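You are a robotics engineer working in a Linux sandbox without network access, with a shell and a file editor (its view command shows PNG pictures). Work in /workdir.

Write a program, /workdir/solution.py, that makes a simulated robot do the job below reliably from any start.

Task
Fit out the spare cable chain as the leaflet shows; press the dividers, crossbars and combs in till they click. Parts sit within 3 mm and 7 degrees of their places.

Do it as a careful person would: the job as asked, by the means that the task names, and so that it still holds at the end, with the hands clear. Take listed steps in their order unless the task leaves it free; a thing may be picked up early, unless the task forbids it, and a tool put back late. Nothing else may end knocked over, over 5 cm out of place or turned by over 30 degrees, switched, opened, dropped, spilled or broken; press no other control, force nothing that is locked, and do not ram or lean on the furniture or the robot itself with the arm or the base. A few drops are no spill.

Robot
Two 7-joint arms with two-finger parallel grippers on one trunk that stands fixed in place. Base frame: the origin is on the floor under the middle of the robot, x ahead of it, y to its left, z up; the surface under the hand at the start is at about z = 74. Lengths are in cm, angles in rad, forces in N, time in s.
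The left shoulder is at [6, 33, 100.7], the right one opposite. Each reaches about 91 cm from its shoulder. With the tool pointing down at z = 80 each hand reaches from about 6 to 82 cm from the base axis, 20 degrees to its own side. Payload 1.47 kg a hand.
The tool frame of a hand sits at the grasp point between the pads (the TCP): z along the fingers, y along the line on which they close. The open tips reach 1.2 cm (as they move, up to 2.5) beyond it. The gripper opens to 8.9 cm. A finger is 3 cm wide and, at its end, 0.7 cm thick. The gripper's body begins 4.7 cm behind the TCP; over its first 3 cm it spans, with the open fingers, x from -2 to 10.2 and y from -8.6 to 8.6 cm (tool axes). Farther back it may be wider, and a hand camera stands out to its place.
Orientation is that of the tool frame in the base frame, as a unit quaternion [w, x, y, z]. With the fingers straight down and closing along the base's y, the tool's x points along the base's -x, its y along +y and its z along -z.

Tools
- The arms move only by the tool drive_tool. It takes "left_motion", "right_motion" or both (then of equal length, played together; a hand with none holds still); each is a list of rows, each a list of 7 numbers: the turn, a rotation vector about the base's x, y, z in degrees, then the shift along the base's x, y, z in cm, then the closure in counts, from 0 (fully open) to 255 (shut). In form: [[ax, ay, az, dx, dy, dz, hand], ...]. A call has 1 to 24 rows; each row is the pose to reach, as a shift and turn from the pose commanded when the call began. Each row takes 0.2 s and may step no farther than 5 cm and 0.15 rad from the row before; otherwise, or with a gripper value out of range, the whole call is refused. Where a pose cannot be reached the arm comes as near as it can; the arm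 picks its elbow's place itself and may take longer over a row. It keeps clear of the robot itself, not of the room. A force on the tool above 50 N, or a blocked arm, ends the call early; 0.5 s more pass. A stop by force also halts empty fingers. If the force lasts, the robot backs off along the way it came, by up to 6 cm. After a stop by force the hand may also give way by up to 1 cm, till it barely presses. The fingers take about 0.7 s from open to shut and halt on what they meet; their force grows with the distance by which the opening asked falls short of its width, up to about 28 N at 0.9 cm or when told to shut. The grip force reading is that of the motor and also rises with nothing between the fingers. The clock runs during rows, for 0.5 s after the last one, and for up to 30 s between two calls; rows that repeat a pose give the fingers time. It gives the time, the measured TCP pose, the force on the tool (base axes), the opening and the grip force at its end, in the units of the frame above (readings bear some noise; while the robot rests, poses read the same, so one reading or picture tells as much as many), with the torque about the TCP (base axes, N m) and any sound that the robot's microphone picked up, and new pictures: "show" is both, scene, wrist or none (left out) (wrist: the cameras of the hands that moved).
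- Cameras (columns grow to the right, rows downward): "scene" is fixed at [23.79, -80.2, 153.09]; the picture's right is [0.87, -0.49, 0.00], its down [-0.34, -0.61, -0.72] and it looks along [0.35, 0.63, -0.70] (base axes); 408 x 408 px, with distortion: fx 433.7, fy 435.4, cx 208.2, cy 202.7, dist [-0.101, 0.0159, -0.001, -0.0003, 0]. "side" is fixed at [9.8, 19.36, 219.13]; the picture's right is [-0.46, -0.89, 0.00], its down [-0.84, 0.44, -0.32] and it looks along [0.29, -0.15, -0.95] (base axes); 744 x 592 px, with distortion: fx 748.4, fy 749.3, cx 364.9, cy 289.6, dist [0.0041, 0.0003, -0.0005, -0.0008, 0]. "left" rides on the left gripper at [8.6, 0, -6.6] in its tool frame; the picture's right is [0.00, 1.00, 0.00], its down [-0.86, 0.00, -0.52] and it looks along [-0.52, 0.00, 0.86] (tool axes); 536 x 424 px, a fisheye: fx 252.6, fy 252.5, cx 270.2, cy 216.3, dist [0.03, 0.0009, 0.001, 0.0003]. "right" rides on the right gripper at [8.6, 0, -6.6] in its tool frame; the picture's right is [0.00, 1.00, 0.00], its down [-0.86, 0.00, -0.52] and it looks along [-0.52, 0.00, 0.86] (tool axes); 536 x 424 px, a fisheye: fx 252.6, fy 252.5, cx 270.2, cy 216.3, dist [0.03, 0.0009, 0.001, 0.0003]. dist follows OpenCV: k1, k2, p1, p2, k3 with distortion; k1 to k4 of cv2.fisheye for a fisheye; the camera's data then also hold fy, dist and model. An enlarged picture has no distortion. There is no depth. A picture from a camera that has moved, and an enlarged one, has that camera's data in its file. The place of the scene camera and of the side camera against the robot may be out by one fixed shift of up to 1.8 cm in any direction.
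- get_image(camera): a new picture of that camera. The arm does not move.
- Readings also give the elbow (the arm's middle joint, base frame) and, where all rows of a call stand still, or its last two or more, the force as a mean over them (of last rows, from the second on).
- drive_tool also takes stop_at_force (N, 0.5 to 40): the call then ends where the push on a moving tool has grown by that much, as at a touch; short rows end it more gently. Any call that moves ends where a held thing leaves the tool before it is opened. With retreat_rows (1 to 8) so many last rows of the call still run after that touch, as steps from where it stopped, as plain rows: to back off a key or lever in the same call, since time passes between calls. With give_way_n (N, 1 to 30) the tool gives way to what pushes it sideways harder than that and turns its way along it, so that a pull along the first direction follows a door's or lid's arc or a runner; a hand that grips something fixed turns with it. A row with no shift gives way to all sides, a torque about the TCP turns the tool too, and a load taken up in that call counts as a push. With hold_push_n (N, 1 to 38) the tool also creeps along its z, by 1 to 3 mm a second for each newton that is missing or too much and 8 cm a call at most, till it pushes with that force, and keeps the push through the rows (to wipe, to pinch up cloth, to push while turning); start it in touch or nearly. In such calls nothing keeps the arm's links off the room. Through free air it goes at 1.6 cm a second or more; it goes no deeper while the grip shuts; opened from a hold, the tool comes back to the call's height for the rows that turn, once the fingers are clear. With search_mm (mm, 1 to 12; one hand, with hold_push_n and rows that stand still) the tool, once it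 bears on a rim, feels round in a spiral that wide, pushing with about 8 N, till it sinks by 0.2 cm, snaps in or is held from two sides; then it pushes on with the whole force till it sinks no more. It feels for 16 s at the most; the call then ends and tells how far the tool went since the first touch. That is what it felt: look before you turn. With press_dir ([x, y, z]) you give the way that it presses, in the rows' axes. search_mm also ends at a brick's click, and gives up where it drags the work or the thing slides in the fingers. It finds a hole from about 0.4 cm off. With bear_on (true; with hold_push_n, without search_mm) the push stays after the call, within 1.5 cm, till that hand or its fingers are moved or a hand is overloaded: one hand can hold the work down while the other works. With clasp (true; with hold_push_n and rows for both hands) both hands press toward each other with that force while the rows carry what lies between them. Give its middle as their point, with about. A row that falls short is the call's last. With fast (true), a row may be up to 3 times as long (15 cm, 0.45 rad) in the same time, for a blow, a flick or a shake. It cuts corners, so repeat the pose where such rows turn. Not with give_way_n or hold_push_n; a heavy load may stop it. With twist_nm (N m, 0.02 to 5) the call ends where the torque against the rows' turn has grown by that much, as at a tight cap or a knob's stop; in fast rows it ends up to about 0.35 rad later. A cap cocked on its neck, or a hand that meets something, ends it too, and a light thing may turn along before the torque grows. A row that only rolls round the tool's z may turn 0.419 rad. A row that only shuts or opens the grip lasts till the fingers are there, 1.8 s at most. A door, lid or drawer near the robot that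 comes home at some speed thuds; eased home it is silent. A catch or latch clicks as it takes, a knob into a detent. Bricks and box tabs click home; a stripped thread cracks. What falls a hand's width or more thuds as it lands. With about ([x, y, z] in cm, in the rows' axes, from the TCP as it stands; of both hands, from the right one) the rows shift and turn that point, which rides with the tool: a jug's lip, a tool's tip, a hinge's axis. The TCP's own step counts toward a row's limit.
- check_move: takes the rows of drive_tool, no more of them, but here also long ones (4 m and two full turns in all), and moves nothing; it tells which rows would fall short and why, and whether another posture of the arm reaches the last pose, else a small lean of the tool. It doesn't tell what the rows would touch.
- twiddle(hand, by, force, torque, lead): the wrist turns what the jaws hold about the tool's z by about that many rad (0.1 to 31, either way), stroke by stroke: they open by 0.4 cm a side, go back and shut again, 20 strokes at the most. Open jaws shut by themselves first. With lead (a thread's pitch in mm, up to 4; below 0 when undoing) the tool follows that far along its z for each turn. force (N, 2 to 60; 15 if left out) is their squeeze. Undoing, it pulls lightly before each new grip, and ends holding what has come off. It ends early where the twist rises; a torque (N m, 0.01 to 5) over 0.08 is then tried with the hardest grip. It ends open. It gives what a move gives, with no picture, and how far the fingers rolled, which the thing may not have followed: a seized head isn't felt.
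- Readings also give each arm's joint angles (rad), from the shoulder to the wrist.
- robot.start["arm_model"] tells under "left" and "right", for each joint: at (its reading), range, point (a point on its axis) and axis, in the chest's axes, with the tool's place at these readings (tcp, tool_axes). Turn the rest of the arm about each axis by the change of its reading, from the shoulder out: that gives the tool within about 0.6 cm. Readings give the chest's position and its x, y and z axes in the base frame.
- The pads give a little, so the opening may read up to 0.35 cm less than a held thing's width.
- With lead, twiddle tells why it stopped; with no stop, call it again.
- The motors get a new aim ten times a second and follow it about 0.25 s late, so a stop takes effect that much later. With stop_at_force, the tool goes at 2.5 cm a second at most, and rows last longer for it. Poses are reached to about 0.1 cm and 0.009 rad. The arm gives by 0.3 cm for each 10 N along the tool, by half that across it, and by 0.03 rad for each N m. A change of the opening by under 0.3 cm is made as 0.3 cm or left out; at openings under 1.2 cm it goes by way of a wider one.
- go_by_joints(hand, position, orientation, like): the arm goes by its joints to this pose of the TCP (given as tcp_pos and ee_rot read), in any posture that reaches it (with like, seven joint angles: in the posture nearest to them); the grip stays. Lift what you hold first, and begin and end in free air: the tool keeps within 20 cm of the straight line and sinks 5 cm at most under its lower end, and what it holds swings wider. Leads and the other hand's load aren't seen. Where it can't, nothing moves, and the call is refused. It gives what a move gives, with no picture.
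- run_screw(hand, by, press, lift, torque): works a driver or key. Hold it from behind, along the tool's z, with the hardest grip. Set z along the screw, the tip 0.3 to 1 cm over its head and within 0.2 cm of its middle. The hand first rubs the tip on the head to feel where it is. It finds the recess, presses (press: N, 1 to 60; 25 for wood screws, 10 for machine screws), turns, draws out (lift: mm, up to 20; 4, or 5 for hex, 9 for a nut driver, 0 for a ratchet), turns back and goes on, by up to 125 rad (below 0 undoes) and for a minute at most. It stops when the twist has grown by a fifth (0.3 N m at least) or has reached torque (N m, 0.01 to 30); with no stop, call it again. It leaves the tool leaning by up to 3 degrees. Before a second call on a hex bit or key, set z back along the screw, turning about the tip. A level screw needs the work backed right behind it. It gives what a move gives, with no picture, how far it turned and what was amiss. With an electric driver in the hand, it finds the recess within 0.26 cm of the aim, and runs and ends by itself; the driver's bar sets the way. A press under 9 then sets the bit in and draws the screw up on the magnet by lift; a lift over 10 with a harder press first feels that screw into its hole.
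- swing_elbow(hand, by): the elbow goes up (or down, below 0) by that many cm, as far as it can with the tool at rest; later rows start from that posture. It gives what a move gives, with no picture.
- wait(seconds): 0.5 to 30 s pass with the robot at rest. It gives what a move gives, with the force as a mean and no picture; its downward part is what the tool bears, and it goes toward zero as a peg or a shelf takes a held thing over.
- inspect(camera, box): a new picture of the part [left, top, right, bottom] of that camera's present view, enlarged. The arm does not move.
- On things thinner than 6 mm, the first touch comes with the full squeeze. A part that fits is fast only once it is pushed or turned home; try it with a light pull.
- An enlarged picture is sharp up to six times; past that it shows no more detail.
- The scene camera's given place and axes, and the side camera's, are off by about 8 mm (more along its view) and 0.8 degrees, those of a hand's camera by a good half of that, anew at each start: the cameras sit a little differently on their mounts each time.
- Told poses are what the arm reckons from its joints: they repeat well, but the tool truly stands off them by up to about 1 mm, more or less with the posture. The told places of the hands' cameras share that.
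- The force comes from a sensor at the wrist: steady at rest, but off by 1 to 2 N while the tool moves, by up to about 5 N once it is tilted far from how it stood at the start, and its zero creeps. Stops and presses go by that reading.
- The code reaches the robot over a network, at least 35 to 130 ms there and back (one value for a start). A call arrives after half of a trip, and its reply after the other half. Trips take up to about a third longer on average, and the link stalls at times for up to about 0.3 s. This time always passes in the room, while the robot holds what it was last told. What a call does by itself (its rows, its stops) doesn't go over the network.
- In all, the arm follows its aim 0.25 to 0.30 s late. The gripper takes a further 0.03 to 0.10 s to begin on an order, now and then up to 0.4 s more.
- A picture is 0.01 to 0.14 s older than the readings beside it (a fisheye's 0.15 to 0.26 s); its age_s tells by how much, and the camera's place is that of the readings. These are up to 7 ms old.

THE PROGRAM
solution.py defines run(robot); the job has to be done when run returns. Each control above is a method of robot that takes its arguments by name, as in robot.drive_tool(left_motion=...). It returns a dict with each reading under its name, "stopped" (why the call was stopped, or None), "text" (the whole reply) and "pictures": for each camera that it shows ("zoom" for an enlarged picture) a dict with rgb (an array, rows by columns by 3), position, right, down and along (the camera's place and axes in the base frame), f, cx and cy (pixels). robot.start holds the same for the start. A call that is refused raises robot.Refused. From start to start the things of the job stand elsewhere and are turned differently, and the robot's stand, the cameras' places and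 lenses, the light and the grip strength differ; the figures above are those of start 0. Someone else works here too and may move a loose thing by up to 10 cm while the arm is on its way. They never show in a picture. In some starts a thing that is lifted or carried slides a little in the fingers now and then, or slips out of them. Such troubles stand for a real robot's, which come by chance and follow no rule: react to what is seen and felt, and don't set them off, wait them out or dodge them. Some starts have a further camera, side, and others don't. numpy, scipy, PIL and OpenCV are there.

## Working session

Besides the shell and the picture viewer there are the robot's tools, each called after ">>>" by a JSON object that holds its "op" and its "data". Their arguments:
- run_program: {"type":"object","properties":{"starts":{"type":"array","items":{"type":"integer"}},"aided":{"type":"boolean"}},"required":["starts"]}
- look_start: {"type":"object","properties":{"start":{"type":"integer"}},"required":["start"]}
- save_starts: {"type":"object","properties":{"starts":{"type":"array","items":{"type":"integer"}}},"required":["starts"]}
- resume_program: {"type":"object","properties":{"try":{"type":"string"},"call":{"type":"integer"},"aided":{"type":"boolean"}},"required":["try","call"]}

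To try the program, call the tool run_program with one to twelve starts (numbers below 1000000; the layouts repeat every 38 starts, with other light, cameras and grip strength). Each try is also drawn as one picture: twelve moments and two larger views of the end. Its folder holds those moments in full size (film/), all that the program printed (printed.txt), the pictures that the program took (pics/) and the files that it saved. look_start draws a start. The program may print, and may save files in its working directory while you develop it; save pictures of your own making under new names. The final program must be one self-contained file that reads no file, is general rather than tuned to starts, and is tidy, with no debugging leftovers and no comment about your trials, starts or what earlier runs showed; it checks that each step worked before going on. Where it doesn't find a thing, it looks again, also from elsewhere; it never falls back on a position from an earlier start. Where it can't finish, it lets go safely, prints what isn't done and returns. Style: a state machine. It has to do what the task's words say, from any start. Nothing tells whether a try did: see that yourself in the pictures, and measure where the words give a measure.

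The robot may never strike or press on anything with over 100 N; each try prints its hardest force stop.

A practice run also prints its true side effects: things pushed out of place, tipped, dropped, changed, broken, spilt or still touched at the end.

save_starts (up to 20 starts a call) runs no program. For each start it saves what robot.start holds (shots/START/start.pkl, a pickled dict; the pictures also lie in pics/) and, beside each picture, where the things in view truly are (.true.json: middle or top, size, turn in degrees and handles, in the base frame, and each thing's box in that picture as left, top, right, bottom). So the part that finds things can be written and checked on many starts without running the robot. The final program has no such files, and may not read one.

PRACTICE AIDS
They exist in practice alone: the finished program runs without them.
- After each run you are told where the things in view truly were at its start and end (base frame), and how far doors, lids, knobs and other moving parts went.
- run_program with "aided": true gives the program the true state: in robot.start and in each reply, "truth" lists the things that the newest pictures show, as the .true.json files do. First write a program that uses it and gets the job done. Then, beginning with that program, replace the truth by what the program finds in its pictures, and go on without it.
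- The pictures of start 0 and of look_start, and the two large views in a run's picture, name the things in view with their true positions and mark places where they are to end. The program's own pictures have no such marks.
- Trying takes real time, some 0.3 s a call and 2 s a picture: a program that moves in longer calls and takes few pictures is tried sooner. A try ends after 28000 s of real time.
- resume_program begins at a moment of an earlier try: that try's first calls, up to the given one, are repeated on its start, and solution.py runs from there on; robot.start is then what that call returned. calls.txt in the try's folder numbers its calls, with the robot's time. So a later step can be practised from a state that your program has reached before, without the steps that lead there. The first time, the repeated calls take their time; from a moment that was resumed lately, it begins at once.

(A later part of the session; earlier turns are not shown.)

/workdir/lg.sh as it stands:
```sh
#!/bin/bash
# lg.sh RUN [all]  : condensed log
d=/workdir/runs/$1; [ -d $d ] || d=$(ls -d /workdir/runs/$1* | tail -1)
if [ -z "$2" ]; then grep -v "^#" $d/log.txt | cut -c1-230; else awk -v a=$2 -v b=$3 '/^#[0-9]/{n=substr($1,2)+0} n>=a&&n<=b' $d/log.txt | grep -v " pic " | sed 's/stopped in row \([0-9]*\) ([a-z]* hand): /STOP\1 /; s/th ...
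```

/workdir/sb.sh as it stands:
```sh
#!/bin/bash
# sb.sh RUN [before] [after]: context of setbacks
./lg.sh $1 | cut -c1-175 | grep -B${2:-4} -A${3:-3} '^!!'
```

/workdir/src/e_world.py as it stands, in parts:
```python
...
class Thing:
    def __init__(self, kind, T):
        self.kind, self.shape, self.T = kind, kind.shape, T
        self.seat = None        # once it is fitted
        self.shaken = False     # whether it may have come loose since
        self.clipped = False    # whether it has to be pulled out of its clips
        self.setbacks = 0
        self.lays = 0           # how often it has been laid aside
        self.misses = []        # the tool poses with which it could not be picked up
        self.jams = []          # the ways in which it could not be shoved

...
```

>>> {"op": "run_program", "data": {"starts": [126,131,136,137,138,139,140,141,142,143,144,145]}}

```text
start 126: the program ran to its end; ended at 1001 s after 766 calls; force stops 0; side effects: none; picture: runs/048_start126/film.png
truly, at the start (base frame, cm): chain shelf middle [64.7, -25.9, 76.1], turned -88.0 degrees; chain shelf middle [64.9, -32.5, 76.1], turned -88.0 degrees; chain divider middle [53.1, -3.0, 74.6], turned 148.0 degrees; chain divider middle [52.7, -16.7, 74.6], turned -98.0 degrees; chain divider middle [62.0, -37.3, 75.0], turned 0.0 degrees; chain divider middle [61.8, -14.1, 75.6], turned 90.0 degrees; chain crossbar middle [47.0, 17.7, 74.7], turned 37.0 degrees; chain crossbar middle [55.6, 45.2, 74.7], turned -125.0 degrees; chain crossbar middle [74.7, 47.0, 74.7], turned -174.0 degrees; chain crossbar middle [86.2, 33.8, 74.7], turned 103.0 degrees; chain crossbar middle [61.0, 32.4, 74.7], turned -108.0 degrees; tie comb middle [73.8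, -21.7, 74.6], turned -160.0 degrees; tie comb middle [71.1, 18.5, 74.8], turned -13.0 degrees; divider holder middle [58.0, -29.4, 74.9], turned -88.0 degrees; comb holder middle [76.0, 5.0, 74.8], turned -90.0 degrees
truly, at the end (base frame, cm): chain shelf middle [61.5, -1.2, 77.4], turned 90.0 degrees; chain shelf middle [61.5, 11.2, 77.4], turned -90.0 degrees; chain divider middle [59.7, -1.2, 76.8], turned 90.0 degrees; chain divider middle [63.3, -1.2, 76.8], turned -90.0 degrees; chain divider middle [59.7, 11.2, 76.8], turned -90.0 degrees; chain divider middle [63.3, 11.2, 76.8], turned -90.0 degrees; chain crossbar middle [61.5, 11.2, 79.1], turned 90.0 degrees; chain crossbar middle [61.5, 5.0, 79.1], turned -90.0 degrees; chain crossbar middle [61.5, 17.4, 79.1], turned 90.0 degrees; chain crossbar middle [61.5, -7.4, 79.1], turned 90.0 degrees; chain crossbar middle [61.5, -1.2, 79.1], turned -90.0 degrees; tie comb middle [61.5, 23.7, 76.5], turned 90.0 degrees; tie comb middle [61.5, -13.7, 76.5], turned 90.0 degrees; divider holder middle [58.0, -29.4, 74.9], turned -88.0 degrees
pick: the jaws shut to 0.0 cm on the comb, not to 3.8

start 131: the program ran to its end; ended at 1089 s after 851 calls; force stops 0; side effects: none; picture: runs/048_start131/film.png
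truly, at the start (base frame, cm): chain shelf middle [69.6, -18.6, 76.1], turned -94.0 degrees; chain shelf middle [69.2, -25.2, 76.1], turned -94.0 degrees; chain divider middle [47.1, 13.7, 74.4], turned -31.0 degrees; chain divider middle [47.3, 5.5, 74.4], turned -45.0 degrees; chain divider middle [47.8, -6.9, 74.4], turned 15.0 degrees; chain divider middle [70.7, -3.4, 74.6], turned 47.0 degrees; chain crossbar middle [45.6, 39.3, 74.7], turned -91.0 degrees; chain crossbar middle [58.5, 51.9, 74.7], turned 177.0 degrees; chain crossbar middle [49.2, 48.2, 74.7], turned -147.0 degrees; chain crossbar middle [77.8, 47.9, 74.7], turned -93.0 degrees; chain crossbar middle [77.7, 35.3, 74.7], turned 63.0 degrees; tie comb middle [51.8, 30.9, 74.8], turned -173.0 degrees; tie comb middle [83.5, 38.8, 74.6], turned -78.0 degrees
truly, at the end (base frame, cm): chain shelf middle [61.5, 21.2, 77.4], turned -90.0 degrees; chain shelf middle [61.5, 8.8, 77.4], turned -90.0 degrees; chain divider middle [63.3, 8.8, 76.8], turned 90.0 degrees; chain divider middle [63.3, 21.2, 76.8], turned 90.0 degrees; chain divider middle [59.7, 21.2, 76.8], turned -90.0 degrees; chain divider middle [59.7, 8.8, 76.8], turned -90.0 degrees; chain crossbar middle [61.5, 2.6, 79.1], turned -90.0 degrees; chain crossbar middle [61.5, 27.4, 79.1], turned 90.0 degrees; chain crossbar middle [61.5, 8.8, 79.1], turned -90.0 degrees; chain crossbar middle [61.5, 15.0, 79.1], turned -90.0 degrees; chain crossbar middle [61.5, 21.2, 79.1], turned 90.0 degrees; tie comb middle [61.5, 33.7, 76.5], turned 90.0 degrees; tie comb middle [61.5, -3.7, 76.5], turned 90.0 degrees; divider holder middle [62.6, -21.5, 74.9], turned -94.0 degrees

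start 136: the program ran to its end; ended at 999 s after 770 calls; force stops 0; side effects: none; picture: runs/048_start136/film.png
truly, at the start (base frame, cm): chain shelf middle [62.9, -28.1, 76.1], turned -92.0 degrees; chain shelf middle [62.8, -34.7, 76.1], turned -92.0 degrees; chain divider middle [43.5, -32.8, 75.2], turned 48.0 degrees; chain divider middle [73.4, -28.7, 74.4], turned 99.0 degrees; chain divider middle [54.4, 7.8, 75.7], turned 34.0 degrees; chain divider middle [38.0, -19.9, 74.4], turned -4.0 degrees; chain crossbar middle [88.9, 36.7, 74.7], turned -73.0 degrees; chain crossbar middle [36.4, 30.7, 74.7], turned -142.0 degrees; chain crossbar middle [41.1, 8.2, 74.7], turned 37.0 degrees; chain crossbar middle [61.9, 37.0, 74.7], turned 174.0 degrees; chain crossbar middle [73.3, 28.1, 74.7], turned 155.0 degrees; tie comb middle [65.8, -17.1, 74.6], turned 3.0 degrees; tie comb middle [41.9, -7.8, 74.6], turned 77.0 degrees; comb holder middle [71.0, 5.0, 74.8], turned -90.0 degrees; divider holder middle [56.0, -31.2, 74.9], turned -92.0 degrees
truly, at the end (base frame, cm): chain shelf middle [56.5, 11.2, 77.4], turned 90.0 degrees; chain shelf middle [56.5, -1.2, 77.4], turned 90.0 degrees; chain divider middle [54.7, 11.2, 76.8], turned -90.0 degrees; chain divider middle [54.7, -1.2, 76.8], turned 90.0 degrees; chain divider middle [58.3, 11.2, 76.8], turned 90.0 degrees; chain divider middle [58.3, -1.2, 76.8], turned -90.0 degrees; chain crossbar middle [56.5, 5.0, 79.1], turned -90.0 degrees; chain crossbar middle [56.5, 11.2, 79.1], turned -90.0 degrees; chain crossbar middle [56.5, -7.4, 79.1], turned 90.0 degrees; chain crossbar middle [56.5, 17.4, 79.1], turned 90.0 degrees; chain crossbar middle [56.5, -1.2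, 79.1], turned 90.0 degrees; tie comb middle [56.5, -13.7, 76.5], turned 90.0 degrees; tie comb middle [56.5, 23.7, 76.5], turned -90.0 degrees; divider holder middle [56.0, -31.2, 74.9], turned -92.0 degrees

start 137: the program ran to its end; ended at 1251 s after 938 calls; force stops 0; side effects: none; picture: runs/048_start137/film.png
truly, at the start (base frame, cm): chain shelf middle [66.8, -24.2, 76.1], turned -90.0 degrees; chain shelf middle [66.8, -30.8, 76.1], turned -90.0 degrees; chain divider middle [41.1, -0.6, 74.4], turned 16.0 degrees; chain divider middle [71.8, -41.6, 74.4], turned 99.0 degrees; chain divider middle [56.2, 0.7, 75.4], turned 82.0 degrees; chain divider middle [76.0, -7.4, 74.4], turned -65.0 degrees; chain crossbar middle [35.1, 22.4, 74.7], turned 74.0 degrees; chain crossbar middle [65.9, 33.1, 74.7], turned -108.0 degrees; chain crossbar middle [54.1, 45.6, 74.7], turned -49.0 degrees; chain crossbar middle [65.2, 19.8, 74.7], turned -4.0 degrees; chain crossbar middle [39.2, 40.6, 74.7], turned 12.0 degrees; tie comb middle [72.7, -14.3, 74.6], turned 62.0 degrees; tie comb middle [67.6, 20.7, 75.6], turned -4.0 degrees; divider holder middle [60.0, -27.5, 74.9], turned -90.0 degrees; comb holder middle [71.0, 5.0, 74.8], turned -90.0 degrees
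truly, at the end (base frame, cm): chain shelf middle [56.5, 11.2, 77.4], turned -90.0 degrees; chain shelf middle [56.5, -1.2, 77.4], turned -90.0 degrees; chain divider middle [54.7, 11.2, 76.8], turned 90.0 degrees; chain divider middle [58.3, -1.2, 76.8], turned -90.0 degrees; chain divider middle [58.3, 11.2, 76.8], turned -90.0 degrees; chain divider middle [54.7, -1.2, 76.8], turned -90.0 degrees; chain crossbar middle [56.5, -7.4, 79.1], turned 90.0 degrees; chain crossbar middle [56.5, -1.2, 79.1], turned -90.0 degrees; chain crossbar middle [56.5, 17.4, 79.1], turned -90.0 degrees; chain crossbar middle [56.5, 11.2, 79.1], turned -90.0 degrees; chain crossbar middle [56.5, 5.0, 79.1], turned -90.0 degrees; tie comb middle [56.5, -13.7, 76.5], turned 90.0 degrees; tie comb middle [56.5, 23.7, 76.5], turned -90.0 degrees; divider holder middle [60.0, -27.5, 74.9], turned -90.0 degrees
pick: the jaws shut to 0.0 cm on the divider, not to 2.6

start 138: the program ran to its end; ended at 1157 s after 882 calls; force stops 0; side effects: none; picture: runs/048_start138/film.png
truly, at the start (base frame, cm): chain shelf middle [61.1, -24.4, 76.1], turned -102.0 degrees; chain shelf middle [59.7, -30.8, 76.1], turned -102.0 degrees; chain divider middle [60.6, -3.0, 75.6], turned -162.0 degrees; chain divider middle [48.2, -0.5, 74.4], turned -121.0 degrees; chain divider middle [58.2, -6.7, 75.3], turned 179.0 degrees; chain divider middle [70.3, -15.3, 74.4], turned -150.0 degrees; chain crossbar middle [85.7, 42.8, 74.7], turned 17.0 degrees; chain crossbar middle [34.6, 38.5, 74.7], turned -36.0 degrees; chain crossbar middle [48.7, 36.0, 74.7], turned -81.0 degrees; chain crossbar middle [73.2, 32.4, 74.7], turned 25.0 degrees; chain crossbar middle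 [76.5, 47.4, 74.7], turned -2.0 degrees; tie comb middle [40.6, 12.8, 74.6], turned -140.0 degrees; tie comb middle [87.8, -25.7, 74.6], turned 154.0 degrees; divider holder middle [53.8, -26.2, 74.9], turned -102.0 degrees
truly, at the end (base frame, cm): chain shelf middle [61.5, 3.8, 77.4], turned -90.0 degrees; chain shelf middle [61.5, 16.2, 77.4], turned 90.0 degrees; chain divider middle [59.7, 16.2, 76.8], turned -90.0 degrees; chain divider middle [63.3, 3.8, 76.8], turned -90.0 degrees; chain divider middle [63.3, 16.2, 76.8], turned -90.0 degrees; chain divider middle [59.7, 3.8, 76.8], turned 90.0 degrees; chain crossbar middle [61.5, 22.4, 79.1], turned 90.0 degrees; chain crossbar middle [61.5, -2.4, 79.1], turned -90.0 degrees; chain crossbar middle [61.5, 10.0, 79.1], turned -90.0 degrees; chain crossbar middle [61.5, 16.2, 79.1], turned 90.0 degrees; chain crossbar middle [61.5, 3.8, 79.1], turned -90.0 degrees; tie comb middle [61.5, 28.7, 76.5], turned 90.0 degrees; tie comb middle [61.5, -8.7, 76.5], turned -90.0 degrees; divider holder middle [53.8, -26.2, 74.9], turned -102.0 degrees

start 139: the program ran to its end; ended at 974 s after 777 calls; force stops 0; side effects: none; picture: runs/048_start139/film.png
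truly, at the start (base frame, cm): chain shelf middle [74.2, -37.7, 76.1], turned -98.0 degrees; chain shelf middle [73.2, -44.2, 76.1], turned -98.0 degrees; chain divider middle [47.7, -10.0, 74.4], turned 102.0 degrees; chain divider middle [36.4, -37.1, 74.4], turned 9.0 degrees; chain divider middle [40.5, -10.1, 74.4], turned -179.0 degrees; chain divider middle [46.6, -20.5, 74.4], turned -154.0 degrees; chain crossbar middle [55.9, 30.7, 74.7], turned 4.0 degrees; chain crossbar middle [48.9, -2.7, 74.7], turned -23.0 degrees; chain crossbar middle [37.5, 4.7, 74.7], turned -160.0 degrees; chain crossbar middle [45.7, 23.6, 74.7], turned -65.0 degrees; chain crossbar middle [67.4, 35.7, 74.7], turned 89.0 degrees; tie comb middle [69.7, 23.8, 74.6], turned 144.0 degrees; tie comb middle [61.9, -25.8, 75.6], turned -90.0 degrees; divider holder middle [67.0, -40.0, 74.9], turned -98.0 degrees
truly, at the end (base frame, cm): chain shelf middle [61.4, -11.2, 77.4], turned 90.0 degrees; chain shelf middle [61.5, 1.2, 77.4], turned 90.0 degrees; chain divider middle [59.7, -11.2, 76.8], turned 90.0 degrees; chain divider middle [59.7, 1.2, 76.8], turned -90.0 degrees; chain divider middle [63.3, -11.2, 76.8], turned -90.0 degrees; chain divider middle [63.3, 1.2, 76.8], turned -90.0 degrees; chain crossbar middle [61.5, 1.2, 79.1], turned 90.0 degrees; chain crossbar middle [61.5, -17.4, 79.1], turned -90.0 degrees; chain crossbar middle [61.5, -11.2, 79.1], turned 90.0 degrees; chain crossbar middle [61.5, -5.0, 79.1], turned 90.0 degrees; chain crossbar middle [61.5, 7.4, 79.1], turned 90.0 degrees; tie comb middle [61.5, -23.7, 76.5], turned 90.0 degrees; tie comb middle [61.5, 13.7, 76.5], turned 90.0 degrees; divider holder middle [67.0, -40.0, 74.9], turned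 -98.0 degrees

start 140: the program ran to its end; ended at 1016 s after 815 calls; force stops 0; side effects: none; picture: runs/048_start140/film.png
truly, at the start (base frame, cm): chain shelf middle [74.6, -23.0, 76.1], turned -92.0 degrees; chain shelf middle [74.4, -29.6, 76.1], turned -92.0 degrees; chain divider middle [48.7, -5.0, 74.4], turned 81.0 degrees; chain divider middle [40.0, -14.1, 74.4], turned 80.0 degrees; chain divider middle [79.6, -14.8, 74.4], turned 55.0 degrees; chain divider middle [39.8, 1.5, 74.4], turned -21.0 degrees; chain crossbar middle [45.4, 46.0, 74.7], turned -103.0 degrees; chain crossbar middle [45.4, 18.8, 74.7], turned 51.0 degrees; chain crossbar middle [65.8, 37.0, 74.7], turned 16.0 degrees; chain crossbar middle [63.2, 53.3, 74.7], turned -86.0 degrees; chain crossbar middle [79.1, 48.7, 74.7], turned 173.0 degrees; tie comb middle [72.9, 42.0, 74.6], turned -177.0 degrees; tie comb middle [79.2, 30.1, 74.6], turned 151.0 degrees; divider holder middle [67.7, -26.1, 74.9], turned -92.0 degrees; comb holder middle [76.0, 10.0, 74.8], turned -90.0 degrees
truly, at the end (base frame, cm): chain shelf middle [61.4, 16.2, 77.4], turned 90.0 degrees; chain shelf middle [61.5, 3.8, 77.4], turned -90.0 degrees; chain divider middle [59.7, 3.8, 76.8], turned 90.0 degrees; chain divider middle [59.7, 16.2, 76.8], turned 90.0 degrees; chain divider middle [63.3, 3.8, 76.8], turned -90.0 degrees; chain divider middle [63.3, 16.2, 76.8], turned 90.0 degrees; chain crossbar middle [61.5, 10.0, 79.1], turned -90.0 degrees; chain crossbar middle [61.5, -2.4, 79.1], turned 90.0 degrees; chain crossbar middle [61.5, 16.2, 79.1], turned 90.0 degrees; chain crossbar middle [61.5, 22.4, 79.1], turned -90.0 degrees; chain crossbar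 middle [61.5, 3.8, 79.1], turned 90.0 degrees; tie comb middle [61.5, -8.7, 76.5], turned 90.0 degrees; tie comb middle [61.5, 28.7, 76.5], turned 90.0 degrees; divider holder middle [67.7, -26.1, 74.9], turned -92.0 degrees
measure: the crossbar is not seen in the hand
measure: the crossbar is not seen in the hand
measure: the crossbar is not seen in the hand

start 141: the program ran to its end; ended at 1094 s after 844 calls; force stops 0; side effects: none; picture: runs/048_start141/film.png
truly, at the start (base frame, cm): chain shelf middle [71.8, -34.2, 76.1], turned -90.0 degrees; chain shelf middle [71.8, -40.8, 76.1], turned -90.0 degrees; chain divider middle [56.9, -28.0, 75.5], turned 45.0 degrees; chain divider middle [50.2, -23.4, 74.4], turned 56.0 degrees; chain divider middle [73.6, -21.8, 74.4], turned -111.0 degrees; chain divider middle [58.2, -50.4, 74.4], turned 112.0 degrees; chain crossbar middle [55.0, 30.8, 74.7], turned 7.0 degrees; chain crossbar middle [70.0, 20.1, 74.7], turned -115.0 degrees; chain crossbar middle [36.7, 22.1, 74.7], turned -22.0 degrees; chain crossbar middle [45.2, 17.3, 74.7], turned 174.0 degrees; chain crossbar middle [73.3, 35.4, 74.7], turned -173.0 degrees; tie comb middle [45.0, -0.3, 74.6], turned -119.0 degrees; tie comb middle [62.3, -1.1, 75.8], turned -17.0 degrees; divider holder middle [65.0, -37.5, 74.9], turned -90.0 degrees
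truly, at the end (base frame, cm): chain shelf middle [61.6, -11.2, 77.4], turned 90.0 degrees; chain shelf middle [61.5, 1.2, 77.4], turned 90.0 degrees; chain divider middle [59.7, -11.2, 76.8], turned 90.0 degrees; chain divider middle [59.7, 1.2, 76.8], turned 90.0 degrees; chain divider middle [63.3, -11.2, 76.8], turned -90.0 degrees; chain divider middle [63.3, 1.2, 76.8], turned 90.0 degrees; chain crossbar middle [61.5, -17.4, 79.1], turned -90.0 degrees; chain crossbar middle [61.5, 1.2, 79.1], turned -90.0 degrees; chain crossbar middle [61.5, 7.4, 79.1], turned -90.0 degrees; chain crossbar middle [61.5, -5.0, 79.1], turned -90.0 degrees; chain crossbar middle [61.5, -11.2, 79.1], turned 90.0 degrees; tie comb middle [61.5, 13.7, 76.5], turned 90.0 degrees; tie comb middle [61.5, -23.7, 76.5], turned 90.0 degrees; divider holder middle [65.0, -37.5, 74.9], turned -90.0 degrees
hand_over: the left arm was stopped: stopped (left hand): the held thing left the tool; the commanded pose is now the measured one

start 142: the program ran to its end; ended at 1052 s after 820 calls; force stops 0; side effects: none; picture: runs/048_start142/film.png
truly, at the start (base frame, cm): chain shelf middle [67.4, -32.3, 76.1], turned -82.0 degrees; chain shelf middle [68.4, -38.9, 76.1], turned -82.0 degrees; chain divider middle [49.1, -3.2, 74.8], turned 176.0 degrees; chain divider middle [31.0, -6.5, 74.4], turned 178.0 degrees; chain divider middle [69.6, -21.0, 74.4], turned 73.0 degrees; chain divider middle [64.0, -3.3, 74.8], turned -179.0 degrees; chain crossbar middle [32.2, 18.2, 74.7], turned 173.0 degrees; chain crossbar middle [31.8, 1.0, 74.7], turned -50.0 degrees; chain crossbar middle [60.2, 30.2, 74.7], turned -109.0 degrees; chain crossbar middle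 [32.2, 30.3, 74.7], turned -80.0 degrees; chain crossbar middle [72.2, 43.5, 74.7], turned 147.0 degrees; tie comb middle [75.4, 22.4, 74.6], turned 156.0 degrees; tie comb middle [56.3, -7.8, 75.8], turned -141.0 degrees; divider holder middle [61.2, -36.5, 74.9], turned -82.0 degrees
truly, at the end (base frame, cm): chain shelf middle [56.6, 6.2, 77.4], turned -90.0 degrees; chain shelf middle [56.5, -6.2, 77.4], turned -90.0 degrees; chain divider middle [54.7, -6.2, 76.8], turned -90.0 degrees; chain divider middle [54.7, 6.2, 76.8], turned -90.0 degrees; chain divider middle [58.3, 6.2, 76.8], turned -90.0 degrees; chain divider middle [58.3, -6.2, 76.8], turned 90.0 degrees; chain crossbar middle [56.5, 12.4, 79.1], turned -90.0 degrees; chain crossbar middle [56.5, -12.4, 79.1], turned -90.0 degrees; chain crossbar middle [56.5, -6.2, 79.1], turned -90.0 degrees; chain crossbar middle [56.5, 0.0, 79.1], turned -90.0 degrees; chain crossbar middle [56.5, 6.2, 79.1], turned 90.0 degrees; tie comb middle [56.5, -18.7, 76.5], turned -90.0 degrees; tie comb middle [56.5, 18.7, 76.5], turned -90.0 degrees; divider holder middle [61.2, -36.5, 74.9], turned -82.0 degrees
insert: the divider does not go in

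start 143: the program ran to its end; ended at 979 s after 770 calls; force stops 0; side effects: none; picture: runs/048_start143/film.png
truly, at the start (base frame, cm): chain shelf middle [64.8, -16.0, 76.1], turned -90.0 degrees; chain shelf middle [64.7, -22.6, 76.1], turned -90.0 degrees; chain divider middle [53.4, -5.3, 75.6], turned 9.0 degrees; chain divider middle [34.1, -3.2, 74.4], turned -37.0 degrees; chain divider middle [47.6, 7.1, 74.7], turned -34.0 degrees; chain divider middle [75.3, -13.5, 74.4], turned -30.0 degrees; chain crossbar middle [64.8, 47.6, 74.7], turned -149.0 degrees; chain crossbar middle [74.4, 34.4, 74.7], turned -77.0 degrees; chain crossbar middle [91.8, 39.9, 74.7], turned 90.0 degrees; chain crossbar middle [42.2, 34.4, 74.7], turned -146.0 degrees; chain crossbar middle [51.7, 39.0, 74.7], turned -157.0 degrees; tie comb middle [45.3, -2.0, 74.8], turned 168.0 degrees; tie comb middle [65.8, 24.5, 74.9], turned 0.0 degrees; divider holder middle [58.0, -19.3, 74.9], turned -90.0 degrees; comb holder middle [71.0, 10.0, 74.8], turned -90.0 degrees
truly, at the end (base frame, cm): chain shelf middle [56.5, 3.8, 77.4], turned 90.0 degrees; chain shelf middle [56.6, 16.2, 77.4], turned 90.0 degrees; chain divider middle [58.3, 16.2, 76.8], turned 90.0 degrees; chain divider middle [58.3, 3.8, 76.8], turned 90.0 degrees; chain divider middle [54.7, 3.8, 76.8], turned -90.0 degrees; chain divider middle [54.7, 16.2, 76.8], turned -90.0 degrees; chain crossbar middle [56.5, 22.4, 79.1], turned -90.0 degrees; chain crossbar middle [56.5, 3.8, 79.1], turned -90.0 degrees; chain crossbar middle [56.5, -2.4, 79.1], turned 90.0 degrees; chain crossbar middle [56.5, 10.0, 79.1], turned -90.0 degrees; chain crossbar middle [56.5,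 16.2, 79.1], turned -90.0 degrees; tie comb middle [56.5, 28.7, 76.5], turned -90.0 degrees; tie comb middle [56.5, -8.7, 76.5], turned -90.0 degrees; divider holder middle [58.0, -19.3, 74.9], turned -90.0 degrees

start 144: the program ran to its end; ended at 1096 s after 810 calls; force stops 0; side effects: none; picture: runs/048_start144/film.png
truly, at the start (base frame, cm): chain shelf middle [66.8, -24.2, 76.1], turned -90.0 degrees; chain shelf middle [66.8, -30.8, 76.1], turned -90.0 degrees; chain divider middle [30.1, -12.6, 74.4], turned 150.0 degrees; chain divider middle [75.7, -20.2, 74.4], turned 75.0 degrees; chain divider middle [65.9, -40.6, 74.4], turned -152.0 degrees; chain divider middle [34.9, -10.5, 74.4], turned 0.0 degrees; chain crossbar middle [39.6, 0.3, 74.7], turned -105.0 degrees; chain crossbar middle [80.4, 26.5, 74.7], turned -66.0 degrees; chain crossbar middle [35.2, 33.9, 74.7], turned 128.0 degrees; chain crossbar middle [65.2, 40.8, 74.7], turned -107.0 degrees; chain crossbar middle [79.1, 35.9, 74.7], turned 67.0 degrees; tie comb middle [40.1, 24.3, 74.6], turned -81.0 degrees; tie comb middle [56.1, 19.5, 75.8], turned 36.0 degrees; divider holder middle [60.0, -27.5, 74.9], turned -90.0 degrees
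truly, at the end (base frame, cm): chain shelf middle [56.6, 11.2, 77.4], turned 90.0 degrees; chain shelf middle [56.5, -1.2, 77.4], turned -90.0 degrees; chain divider middle [58.3, -1.2, 76.8], turned 90.0 degrees; chain divider middle [54.7, -1.2, 76.8], turned -90.0 degrees; chain divider middle [58.3, 11.2, 76.8], turned -90.0 degrees; chain divider middle [54.7, 11.2, 76.8], turned 90.0 degrees; chain crossbar middle [56.5, -7.4, 79.1], turned -90.0 degrees; chain crossbar middle [56.5, -1.2, 79.1], turned 90.0 degrees; chain crossbar middle [56.5, 17.4, 79.1], turned 90.0 degrees; chain crossbar middle [56.5, 5.0, 79.1], turned -90.0 degrees; chain crossbar middle [56.5, 11.2, 79.1], turned -90.0 degrees; tie comb middle [56.5, -13.7, 76.5], turned -90.0 degrees; tie comb middle [56.5, 23.7, 76.5], turned -90.0 degrees; divider holder middle [60.0, -27.5, 74.9], turned -90.0 degrees

start 145: the program ran to its end; ended at 2059 s after 1620 calls; force stops 0; side effects: none; picture: runs/048_start145/film.png
truly, at the start (base frame, cm): chain shelf middle [72.1, -19.8, 76.1], turned -91.0 degrees; chain shelf middle [72.1, -26.4, 76.1], turned -91.0 degrees; chain divider middle [43.5, 13.3, 74.4], turned -178.0 degrees; chain divider middle [58.1, -34.6, 74.4], turned -147.0 degrees; chain divider middle [48.4, -21.3, 74.4], turned 141.0 degrees; chain divider middle [59.5, 8.7, 75.5], turned -1.0 degrees; chain crossbar middle [91.7, 41.6, 74.7], turned 49.0 degrees; chain crossbar middle [70.9, 32.8, 74.7], turned 124.0 degrees; chain crossbar middle [42.8, 47.2, 74.7], turned 58.0 degrees; chain crossbar middle [39.0, 23.1, 74.7], turned 26.0 degrees; chain crossbar middle [66.9, 51.1, 74.7], turned 151.0 degrees; tie comb middle [56.1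, 37.6, 74.6], turned 28.0 degrees; tie comb middle [34.3, 5.0, 74.6], turned -91.0 degrees; divider holder middle [65.3, -23.0, 74.9], turned -91.0 degrees; comb holder middle [71.0, 10.0, 74.8], turned -90.0 degrees
truly, at the end (base frame, cm): chain shelf middle [56.5, 16.2, 77.4], turned -90.0 degrees; chain shelf middle [56.4, 3.8, 77.5], turned -89.0 degrees; chain divider middle [58.3, 3.8, 76.9], turned -90.0 degrees; chain divider middle [54.7, 3.8, 76.8], turned -90.0 degrees; chain divider middle [54.7, 16.2, 76.8], turned 90.0 degrees; chain divider middle [58.3, 16.2, 76.8], turned -90.0 degrees; chain crossbar middle [56.5, 22.4, 79.1], turned -90.0 degrees; chain crossbar middle [56.5, 16.2, 79.1], turned 90.0 degrees; chain crossbar middle [56.5, 3.8, 79.1], turned 90.0 degrees; chain crossbar middle [56.5, -2.4, 79.1], turned 90.0 degrees; chain crossbar middle [56.5, 10.0, 79.1], turned 90.0 degrees; tie comb middle [56.5, -8.7, 76.5], turned -90.0 degrees; tie comb middle [56.5, 28.7, 76.5], turned -90.0 degrees; divider holder middle [65.3, -23.0, 74.9], turned -91.0 degrees
insert: the left arm fell 0.5 cm and 1 degrees short
insert: the left arm fell 0.4 cm and 1 degrees short
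insert: the left arm fell 0.5 cm and 1 degrees short
insert: the left arm fell 0.5 cm and 1 degrees short
insert: the left arm fell 0.6 cm and 1 degrees short
insert: the left arm fell 0.6 cm and 1 degrees short
insert: the left arm fell 0.7 cm and 1 degrees short
insert: the left arm fell 0.5 cm and 1 degrees short
insert: the left arm fell 0.6 cm and 1 degrees short
insert: the left arm fell 0.5 cm and 0 degrees short
insert: the left arm fell 0.5 cm and 1 degrees short
insert: the crossbar does not go in
insert: the crossbar does not go in
push: the crossbar does not lie as it did
insert: the left arm fell 0.5 cm and 1 degrees short
insert: the crossbar does not go in
insert: the right arm fell 0.4 cm and 1 degrees short
insert: the right arm fell 0.5 cm and 1 degrees short
push: the crossbar does not lie as it did
push: the crossbar does not click
```

```bash
cd /workdir; grep -h END runs/048_*/log.txt; ./lg.sh 048_start145 | grep -n '^==\|^!!' | cut -c1-130 | sed -n '60,260p' | awk '{printf "%s | ", $0; if (NR%2==0) print ""}' | sed 's/cpu [0-9]* //g; s/setbacks/sb/g' | cut -c1-200
```

```text
END cpu 95 calls 764 pics 165 clicks 11
END cpu 137 calls 850 pics 174 clicks 11
END cpu 122 calls 769 pics 163 clicks 11
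END cpu 163 calls 936 pics 188 clicks 11
END cpu 133 calls 880 pics 179 clicks 11
END cpu 115 calls 775 pics 164 clicks 11
END cpu 119 calls 814 pics 172 clicks 11
END cpu 137 calls 844 pics 175 clicks 11
END cpu 102 calls 817 pics 168 clicks 11
END cpu 97 calls 768 pics 163 clicks 11
END cpu 118 calls 808 pics 168 clicks 11
END cpu 178 calls 1617 pics 301 clicks 11
108:== hand_over shelf call 333 sb 0 | 110:== measure shelf call 348 sb 0 | 
112:== carry shelf call 350 sb 0 | 113:== align shelf call 352 sb 0 | 
117:== insert shelf call 359 sb 0 | 118:== let_go shelf call 361 sb 0 | 
119:== check shelf call 364 sb 0 | 121:== choose shelf call 366 sb 0 | 
122:== locate shelf call 366 sb 0 | 124:== decide shelf call 375 sb 0 | 
126:== pick shelf call 375 sb 0 | 128:== measure shelf call 385 sb 0 | 
130:== hand_over shelf call 387 sb 0 | 132:== measure shelf call 402 sb 0 | 
134:== carry shelf call 404 sb 0 | 135:== align shelf call 406 sb 0 | 
139:== insert shelf call 413 sb 0 | 140:== let_go shelf call 415 sb 0 | 
141:== check shelf call 419 sb 0 | 143:== choose shelf call 421 sb 0 | 
144:== locate crossbar call 421 sb 0 | 146:== decide crossbar call 429 sb 0 | 
148:== pick crossbar call 429 sb 0 | 150:== measure crossbar call 439 sb 0 | 
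152:== carry crossbar call 441 sb 0 | 153:== align crossbar call 442 sb 0 | 
157:== insert crossbar call 449 sb 0 | 158:== press crossbar call 451 sb 0 | 
159:== let_go crossbar call 456 sb 0 | 160:== check crossbar call 459 sb 0 | 
162:== choose crossbar call 461 sb 0 | 163:== locate crossbar call 461 sb 0 | 
165:== decide crossbar call 469 sb 0 | 167:== pick crossbar call 469 sb 0 | 
169:== measure crossbar call 479 sb 0 | 171:== carry crossbar call 481 sb 0 | 
172:== align crossbar call 482 sb 0 | 176:== insert crossbar call 489 sb 0 | 
177:== press crossbar call 491 sb 0 | 178:== let_go crossbar call 496 sb 0 | 
179:== check crossbar call 499 sb 0 | 181:== choose crossbar call 501 sb 0 | 
182:== locate crossbar call 501 sb 0 | 184:== decide crossbar call 509 sb 0 | 
186:== pick crossbar call 509 sb 0 | 188:== measure crossbar call 519 sb 0 | 
190:== hand_over crossbar call 521 sb 0 | 192:== measure crossbar call 537 sb 0 | 
194:== carry crossbar call 539 sb 0 | 195:== align crossbar call 541 sb 0 | 
199:== insert crossbar call 548 sb 0 | 200:== press crossbar call 550 sb 0 | 
201:== let_go crossbar call 554 sb 0 | 202:== check crossbar call 558 sb 0 | 
204:== choose crossbar call 560 sb 0 | 205:== locate crossbar call 560 sb 0 | 
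207:== decide crossbar call 569 sb 0 | 209:== pick crossbar call 569 sb 0 | 
211:== measure crossbar call 579 sb 0 | 213:== carry crossbar call 581 sb 0 | 
214:== align crossbar call 582 sb 0 | 218:== insert crossbar call 589 sb 0 | 
219:!! insert: the left arm fell 0.5 cm and 1 degrees short | 220:== recover crossbar call 591 sb 1 | 
221:== measure crossbar call 595 sb 1 | 223:== carry crossbar call 597 sb 1 | 
224:== align crossbar call 598 sb 1 | 228:== insert crossbar call 605 sb 1 | 
229:!! insert: the left arm fell 0.4 cm and 1 degrees short | 230:== recover crossbar call 607 sb 2 | 
231:== measure crossbar call 611 sb 2 | 233:== carry crossbar call 613 sb 2 | 
234:== align crossbar call 614 sb 2 | 238:== insert crossbar call 622 sb 2 | 
239:!! insert: the left arm fell 0.5 cm and 1 degrees short | 240:== recover crossbar call 624 sb 3 | 
241:== lay crossbar call 628 sb 3 | 242:== locate crossbar call 633 sb 3.5 | 
244:== decide crossbar call 642 sb 3.5 | 246:== pick crossbar call 642 sb 3.5 | 
248:== measure crossbar call 653 sb 3.5 | 250:== carry crossbar call 655 sb 3.5 | 
251:== align crossbar call 656 sb 3.5 | 255:== insert crossbar call 663 sb 3.5 | 
256:!! insert: the left arm fell 0.5 cm and 1 degrees short | 257:== recover crossbar call 665 sb 4.5 | 
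258:== lay crossbar call 669 sb 4.5 | 259:== locate crossbar call 674 sb 5.0 | 
261:== decide crossbar call 683 sb 5.0 | 263:== pick crossbar call 683 sb 5.0 | 
265:== measure crossbar call 695 sb 5.0 | 267:== carry crossbar call 697 sb 5.0 | 
268:== align crossbar call 698 sb 5.0 | 272:== insert crossbar call 705 sb 5.0 | 
273:!! insert: the left arm fell 0.6 cm and 1 degrees short | 274:== recover crossbar call 707 sb 6.0 | 
275:== put_down crossbar call 711 sb 6.0 | 276:== locate crossbar call 714 sb 6.0 | 
279:== decide crossbar call 721 sb 6.0 | 281:== pick crossbar call 721 sb 6.0 | 
283:== measure crossbar call 731 sb 6.0 | 285:== carry crossbar call 733 sb 6.0 | 
286:== align crossbar call 734 sb 6.0 | 290:== insert crossbar call 741 sb 6.0 | 
291:!! insert: the left arm fell 0.6 cm and 1 degrees short | 292:== recover crossbar call 743 sb 7.0 | 
293:== measure crossbar call 747 sb 7.0 | 295:== carry crossbar call 749 sb 7.0 | 
296:== align crossbar call 750 sb 7.0 | 300:== insert crossbar call 757 sb 7.0 | 
301:!! insert: the left arm fell 0.7 cm and 1 degrees short | 302:== recover crossbar call 759 sb 8.0 | 
303:== measure crossbar call 763 sb 8.0 | 305:== carry crossbar call 765 sb 8.0 | 
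306:== align crossbar call 766 sb 8.0 | 310:== insert crossbar call 773 sb 8.0 | 
311:!! insert: the left arm fell 0.5 cm and 1 degrees short | 312:== recover crossbar call 775 sb 9.0 | 
313:== lay crossbar call 780 sb 9.0 | 314:== locate crossbar call 785 sb 9.5 | 
316:== decide crossbar call 794 sb 9.5 | 318:== pick crossbar call 794 sb 9.5 | 
320:== measure crossbar call 805 sb 9.5 | 322:== carry crossbar call 807 sb 9.5 | 
323:== align crossbar call 808 sb 9.5 | 327:== insert crossbar call 816 sb 9.5 | 
328:!! insert: the left arm fell 0.6 cm and 1 degrees short | 329:== recover crossbar call 818 sb 10.5 | 
330:== lay crossbar call 822 sb 10.5 | 331:== locate crossbar call 828 sb 11.0 | 
333:== decide crossbar call 837 sb 11.0 | 335:== pick crossbar call 837 sb 11.0 | 
337:== measure crossbar call 848 sb 11.0 | 339:== carry crossbar call 850 sb 11.0 | 
340:== align crossbar call 851 sb 11.0 | 344:== insert crossbar call 858 sb 11.0 | 
345:!! insert: the left arm fell 0.5 cm and 0 degrees short | 346:== recover crossbar call 860 sb 12.0 | 
347:== put_down crossbar call 864 sb 12.0 | 348:== locate crossbar call 867 sb 12.0 | 
351:== decide crossbar call 875 sb 12.0 | 353:== pick crossbar call 875 sb 12.0 | 
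355:== measure crossbar call 885 sb 12.0 | 357:== carry crossbar call 887 sb 12.0 | 
358:== align crossbar call 888 sb 12.0 | 362:== insert crossbar call 895 sb 12.0 | 
363:!! insert: the left arm fell 0.5 cm and 1 degrees short | 364:== recover crossbar call 897 sb 13.0 | 
365:== measure crossbar call 901 sb 13.0 | 367:== carry crossbar call 903 sb 13.0 | 
368:== align crossbar call 904 sb 13.0 | 372:== insert crossbar call 911 sb 13.0 | 
373:!! insert: the crossbar does not go in | 374:== recover crossbar call 925 sb 14.0 | 
375:== measure crossbar call 929 sb 14.0 | 377:== lay crossbar call 931 sb 14.0 | 
378:== locate crossbar call 938 sb 14.5 | 380:== decide crossbar call 947 sb 14.5 | 
382:== pick crossbar call 947 sb 14.5 | 384:== measure crossbar call 957 sb 14.5 | 
386:== carry crossbar call 959 sb 14.5 | 387:== align crossbar call 960 sb 14.5 | 
391:== insert crossbar call 967 sb 14.5 | 392:!! insert: the crossbar does not go in | 
393:== recover crossbar call 981 sb 15.5 | 394:== lay crossbar call 985 sb 15.5 | 
395:== locate crossbar call 990 sb 16.0 | 397:== decide crossbar call 998 sb 16.0 | 
399:== pick crossbar call 998 sb 16.0 | 401:== measure crossbar call 1008 sb 16.0 | 
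403:== carry crossbar call 1010 sb 16.0 | 404:== align crossbar call 1011 sb 16.0 | 
408:== insert crossbar call 1018 sb 16.0 | 409:== press crossbar call 1030 sb 16.0 | 
410:== let_go crossbar call 1062 sb 16.0 | 411:== check crossbar call 1066 sb 16.0 | 
413:== push crossbar call 1068 sb 16.0 | 415:!! push: the crossbar does not lie as it did | 
416:== recover crossbar call 1074 sb 17.0 | 417:== choose crossbar call 1074 sb 17.0 | 
418:== revisit crossbar call 1074 sb 17.0 | 420:== push crossbar call 1083 sb 17.0 | 
422:== check crossbar call 1100 sb 17.0 | 424:== choose crossbar call 1102 sb 0 | 
425:== revisit crossbar call 1102 sb 0 | 427:== push crossbar call 1111 sb 0 | 
429:== check crossbar call 1128 sb 0 | 431:== choose crossbar call 1130 sb 0 | 
432:== revisit divider call 1130 sb 0 | 433:== choose divider call 1130 sb 0 | 
434:== revisit divider call 1130 sb 0 | 435:== choose divider call 1130 sb 0 | 
436:== locate crossbar call 1130 sb 0 | 439:== decide crossbar call 1137 sb 0 | 
441:== pick crossbar call 1137 sb 0 | 443:== measure crossbar call 1147 sb 0 | 
445:== carry crossbar call 1149 sb 0 | 446:== align crossbar call 1150 sb 0 | 
450:== insert crossbar call 1157 sb 0 | 451:!! insert: the left arm fell 0.5 cm and 1 degrees short | 
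452:== recover crossbar call 1159 sb 1 | 
```

```bash
cd /workdir && ./sb.sh 048_start140 6 4 | head -70
```

```text
== decide crossbar call 594 cpu 95 setbacks 0
    pick left set pinch0 cost 1.2 gap 1.3 tilt 0 bite 0.78 (0.6s)
== pick crossbar call 594 cpu 96 setbacks 0
    verify 0.96 n190 d[ 0.01  0.1  -0.07] r[0.2 0.  0. ]  (0.1s)
== measure crossbar call 604 cpu 96 setbacks 0
    see 0.39 n159 d[0.   0.03 0.04] r[ 0.3  0.  -0.1] hold [-0.02  0.02  2.33]  (0.5s)
!! measure: the crossbar is not seen in the hand
== recover crossbar call 606 cpu 96 setbacks 1
== measure crossbar call 607 cpu 96 setbacks 1
    see 0.40 n153 d[-0.03  0.03 -0.01] r[ 0.3  0.6 -0.1] hold [-0.05  0.02  2.28]  (0.5s)
!! measure: the crossbar is not seen in the hand
== recover crossbar call 609 cpu 97 setbacks 2
== measure crossbar call 610 cpu 97 setbacks 2
    see 0.39 n155 d[ 0.01  0.02 -0.01] r[ 0.3  0.9 -0.1] hold [-0.01  0.02  2.29]  (0.6s)
!! measure: the crossbar is not seen in the hand
== recover crossbar call 612 cpu 98 setbacks 3
== lay crossbar call 613 cpu 98 setbacks 3
== locate crossbar call 618 cpu 98 setbacks 3.5
    relocate True 0.00 d[-2.65  4.37 -0.01] r[  -0.1    0.1 -179.7] at [37.34  4.37 74.69] tilt 0  (0.6s)
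```

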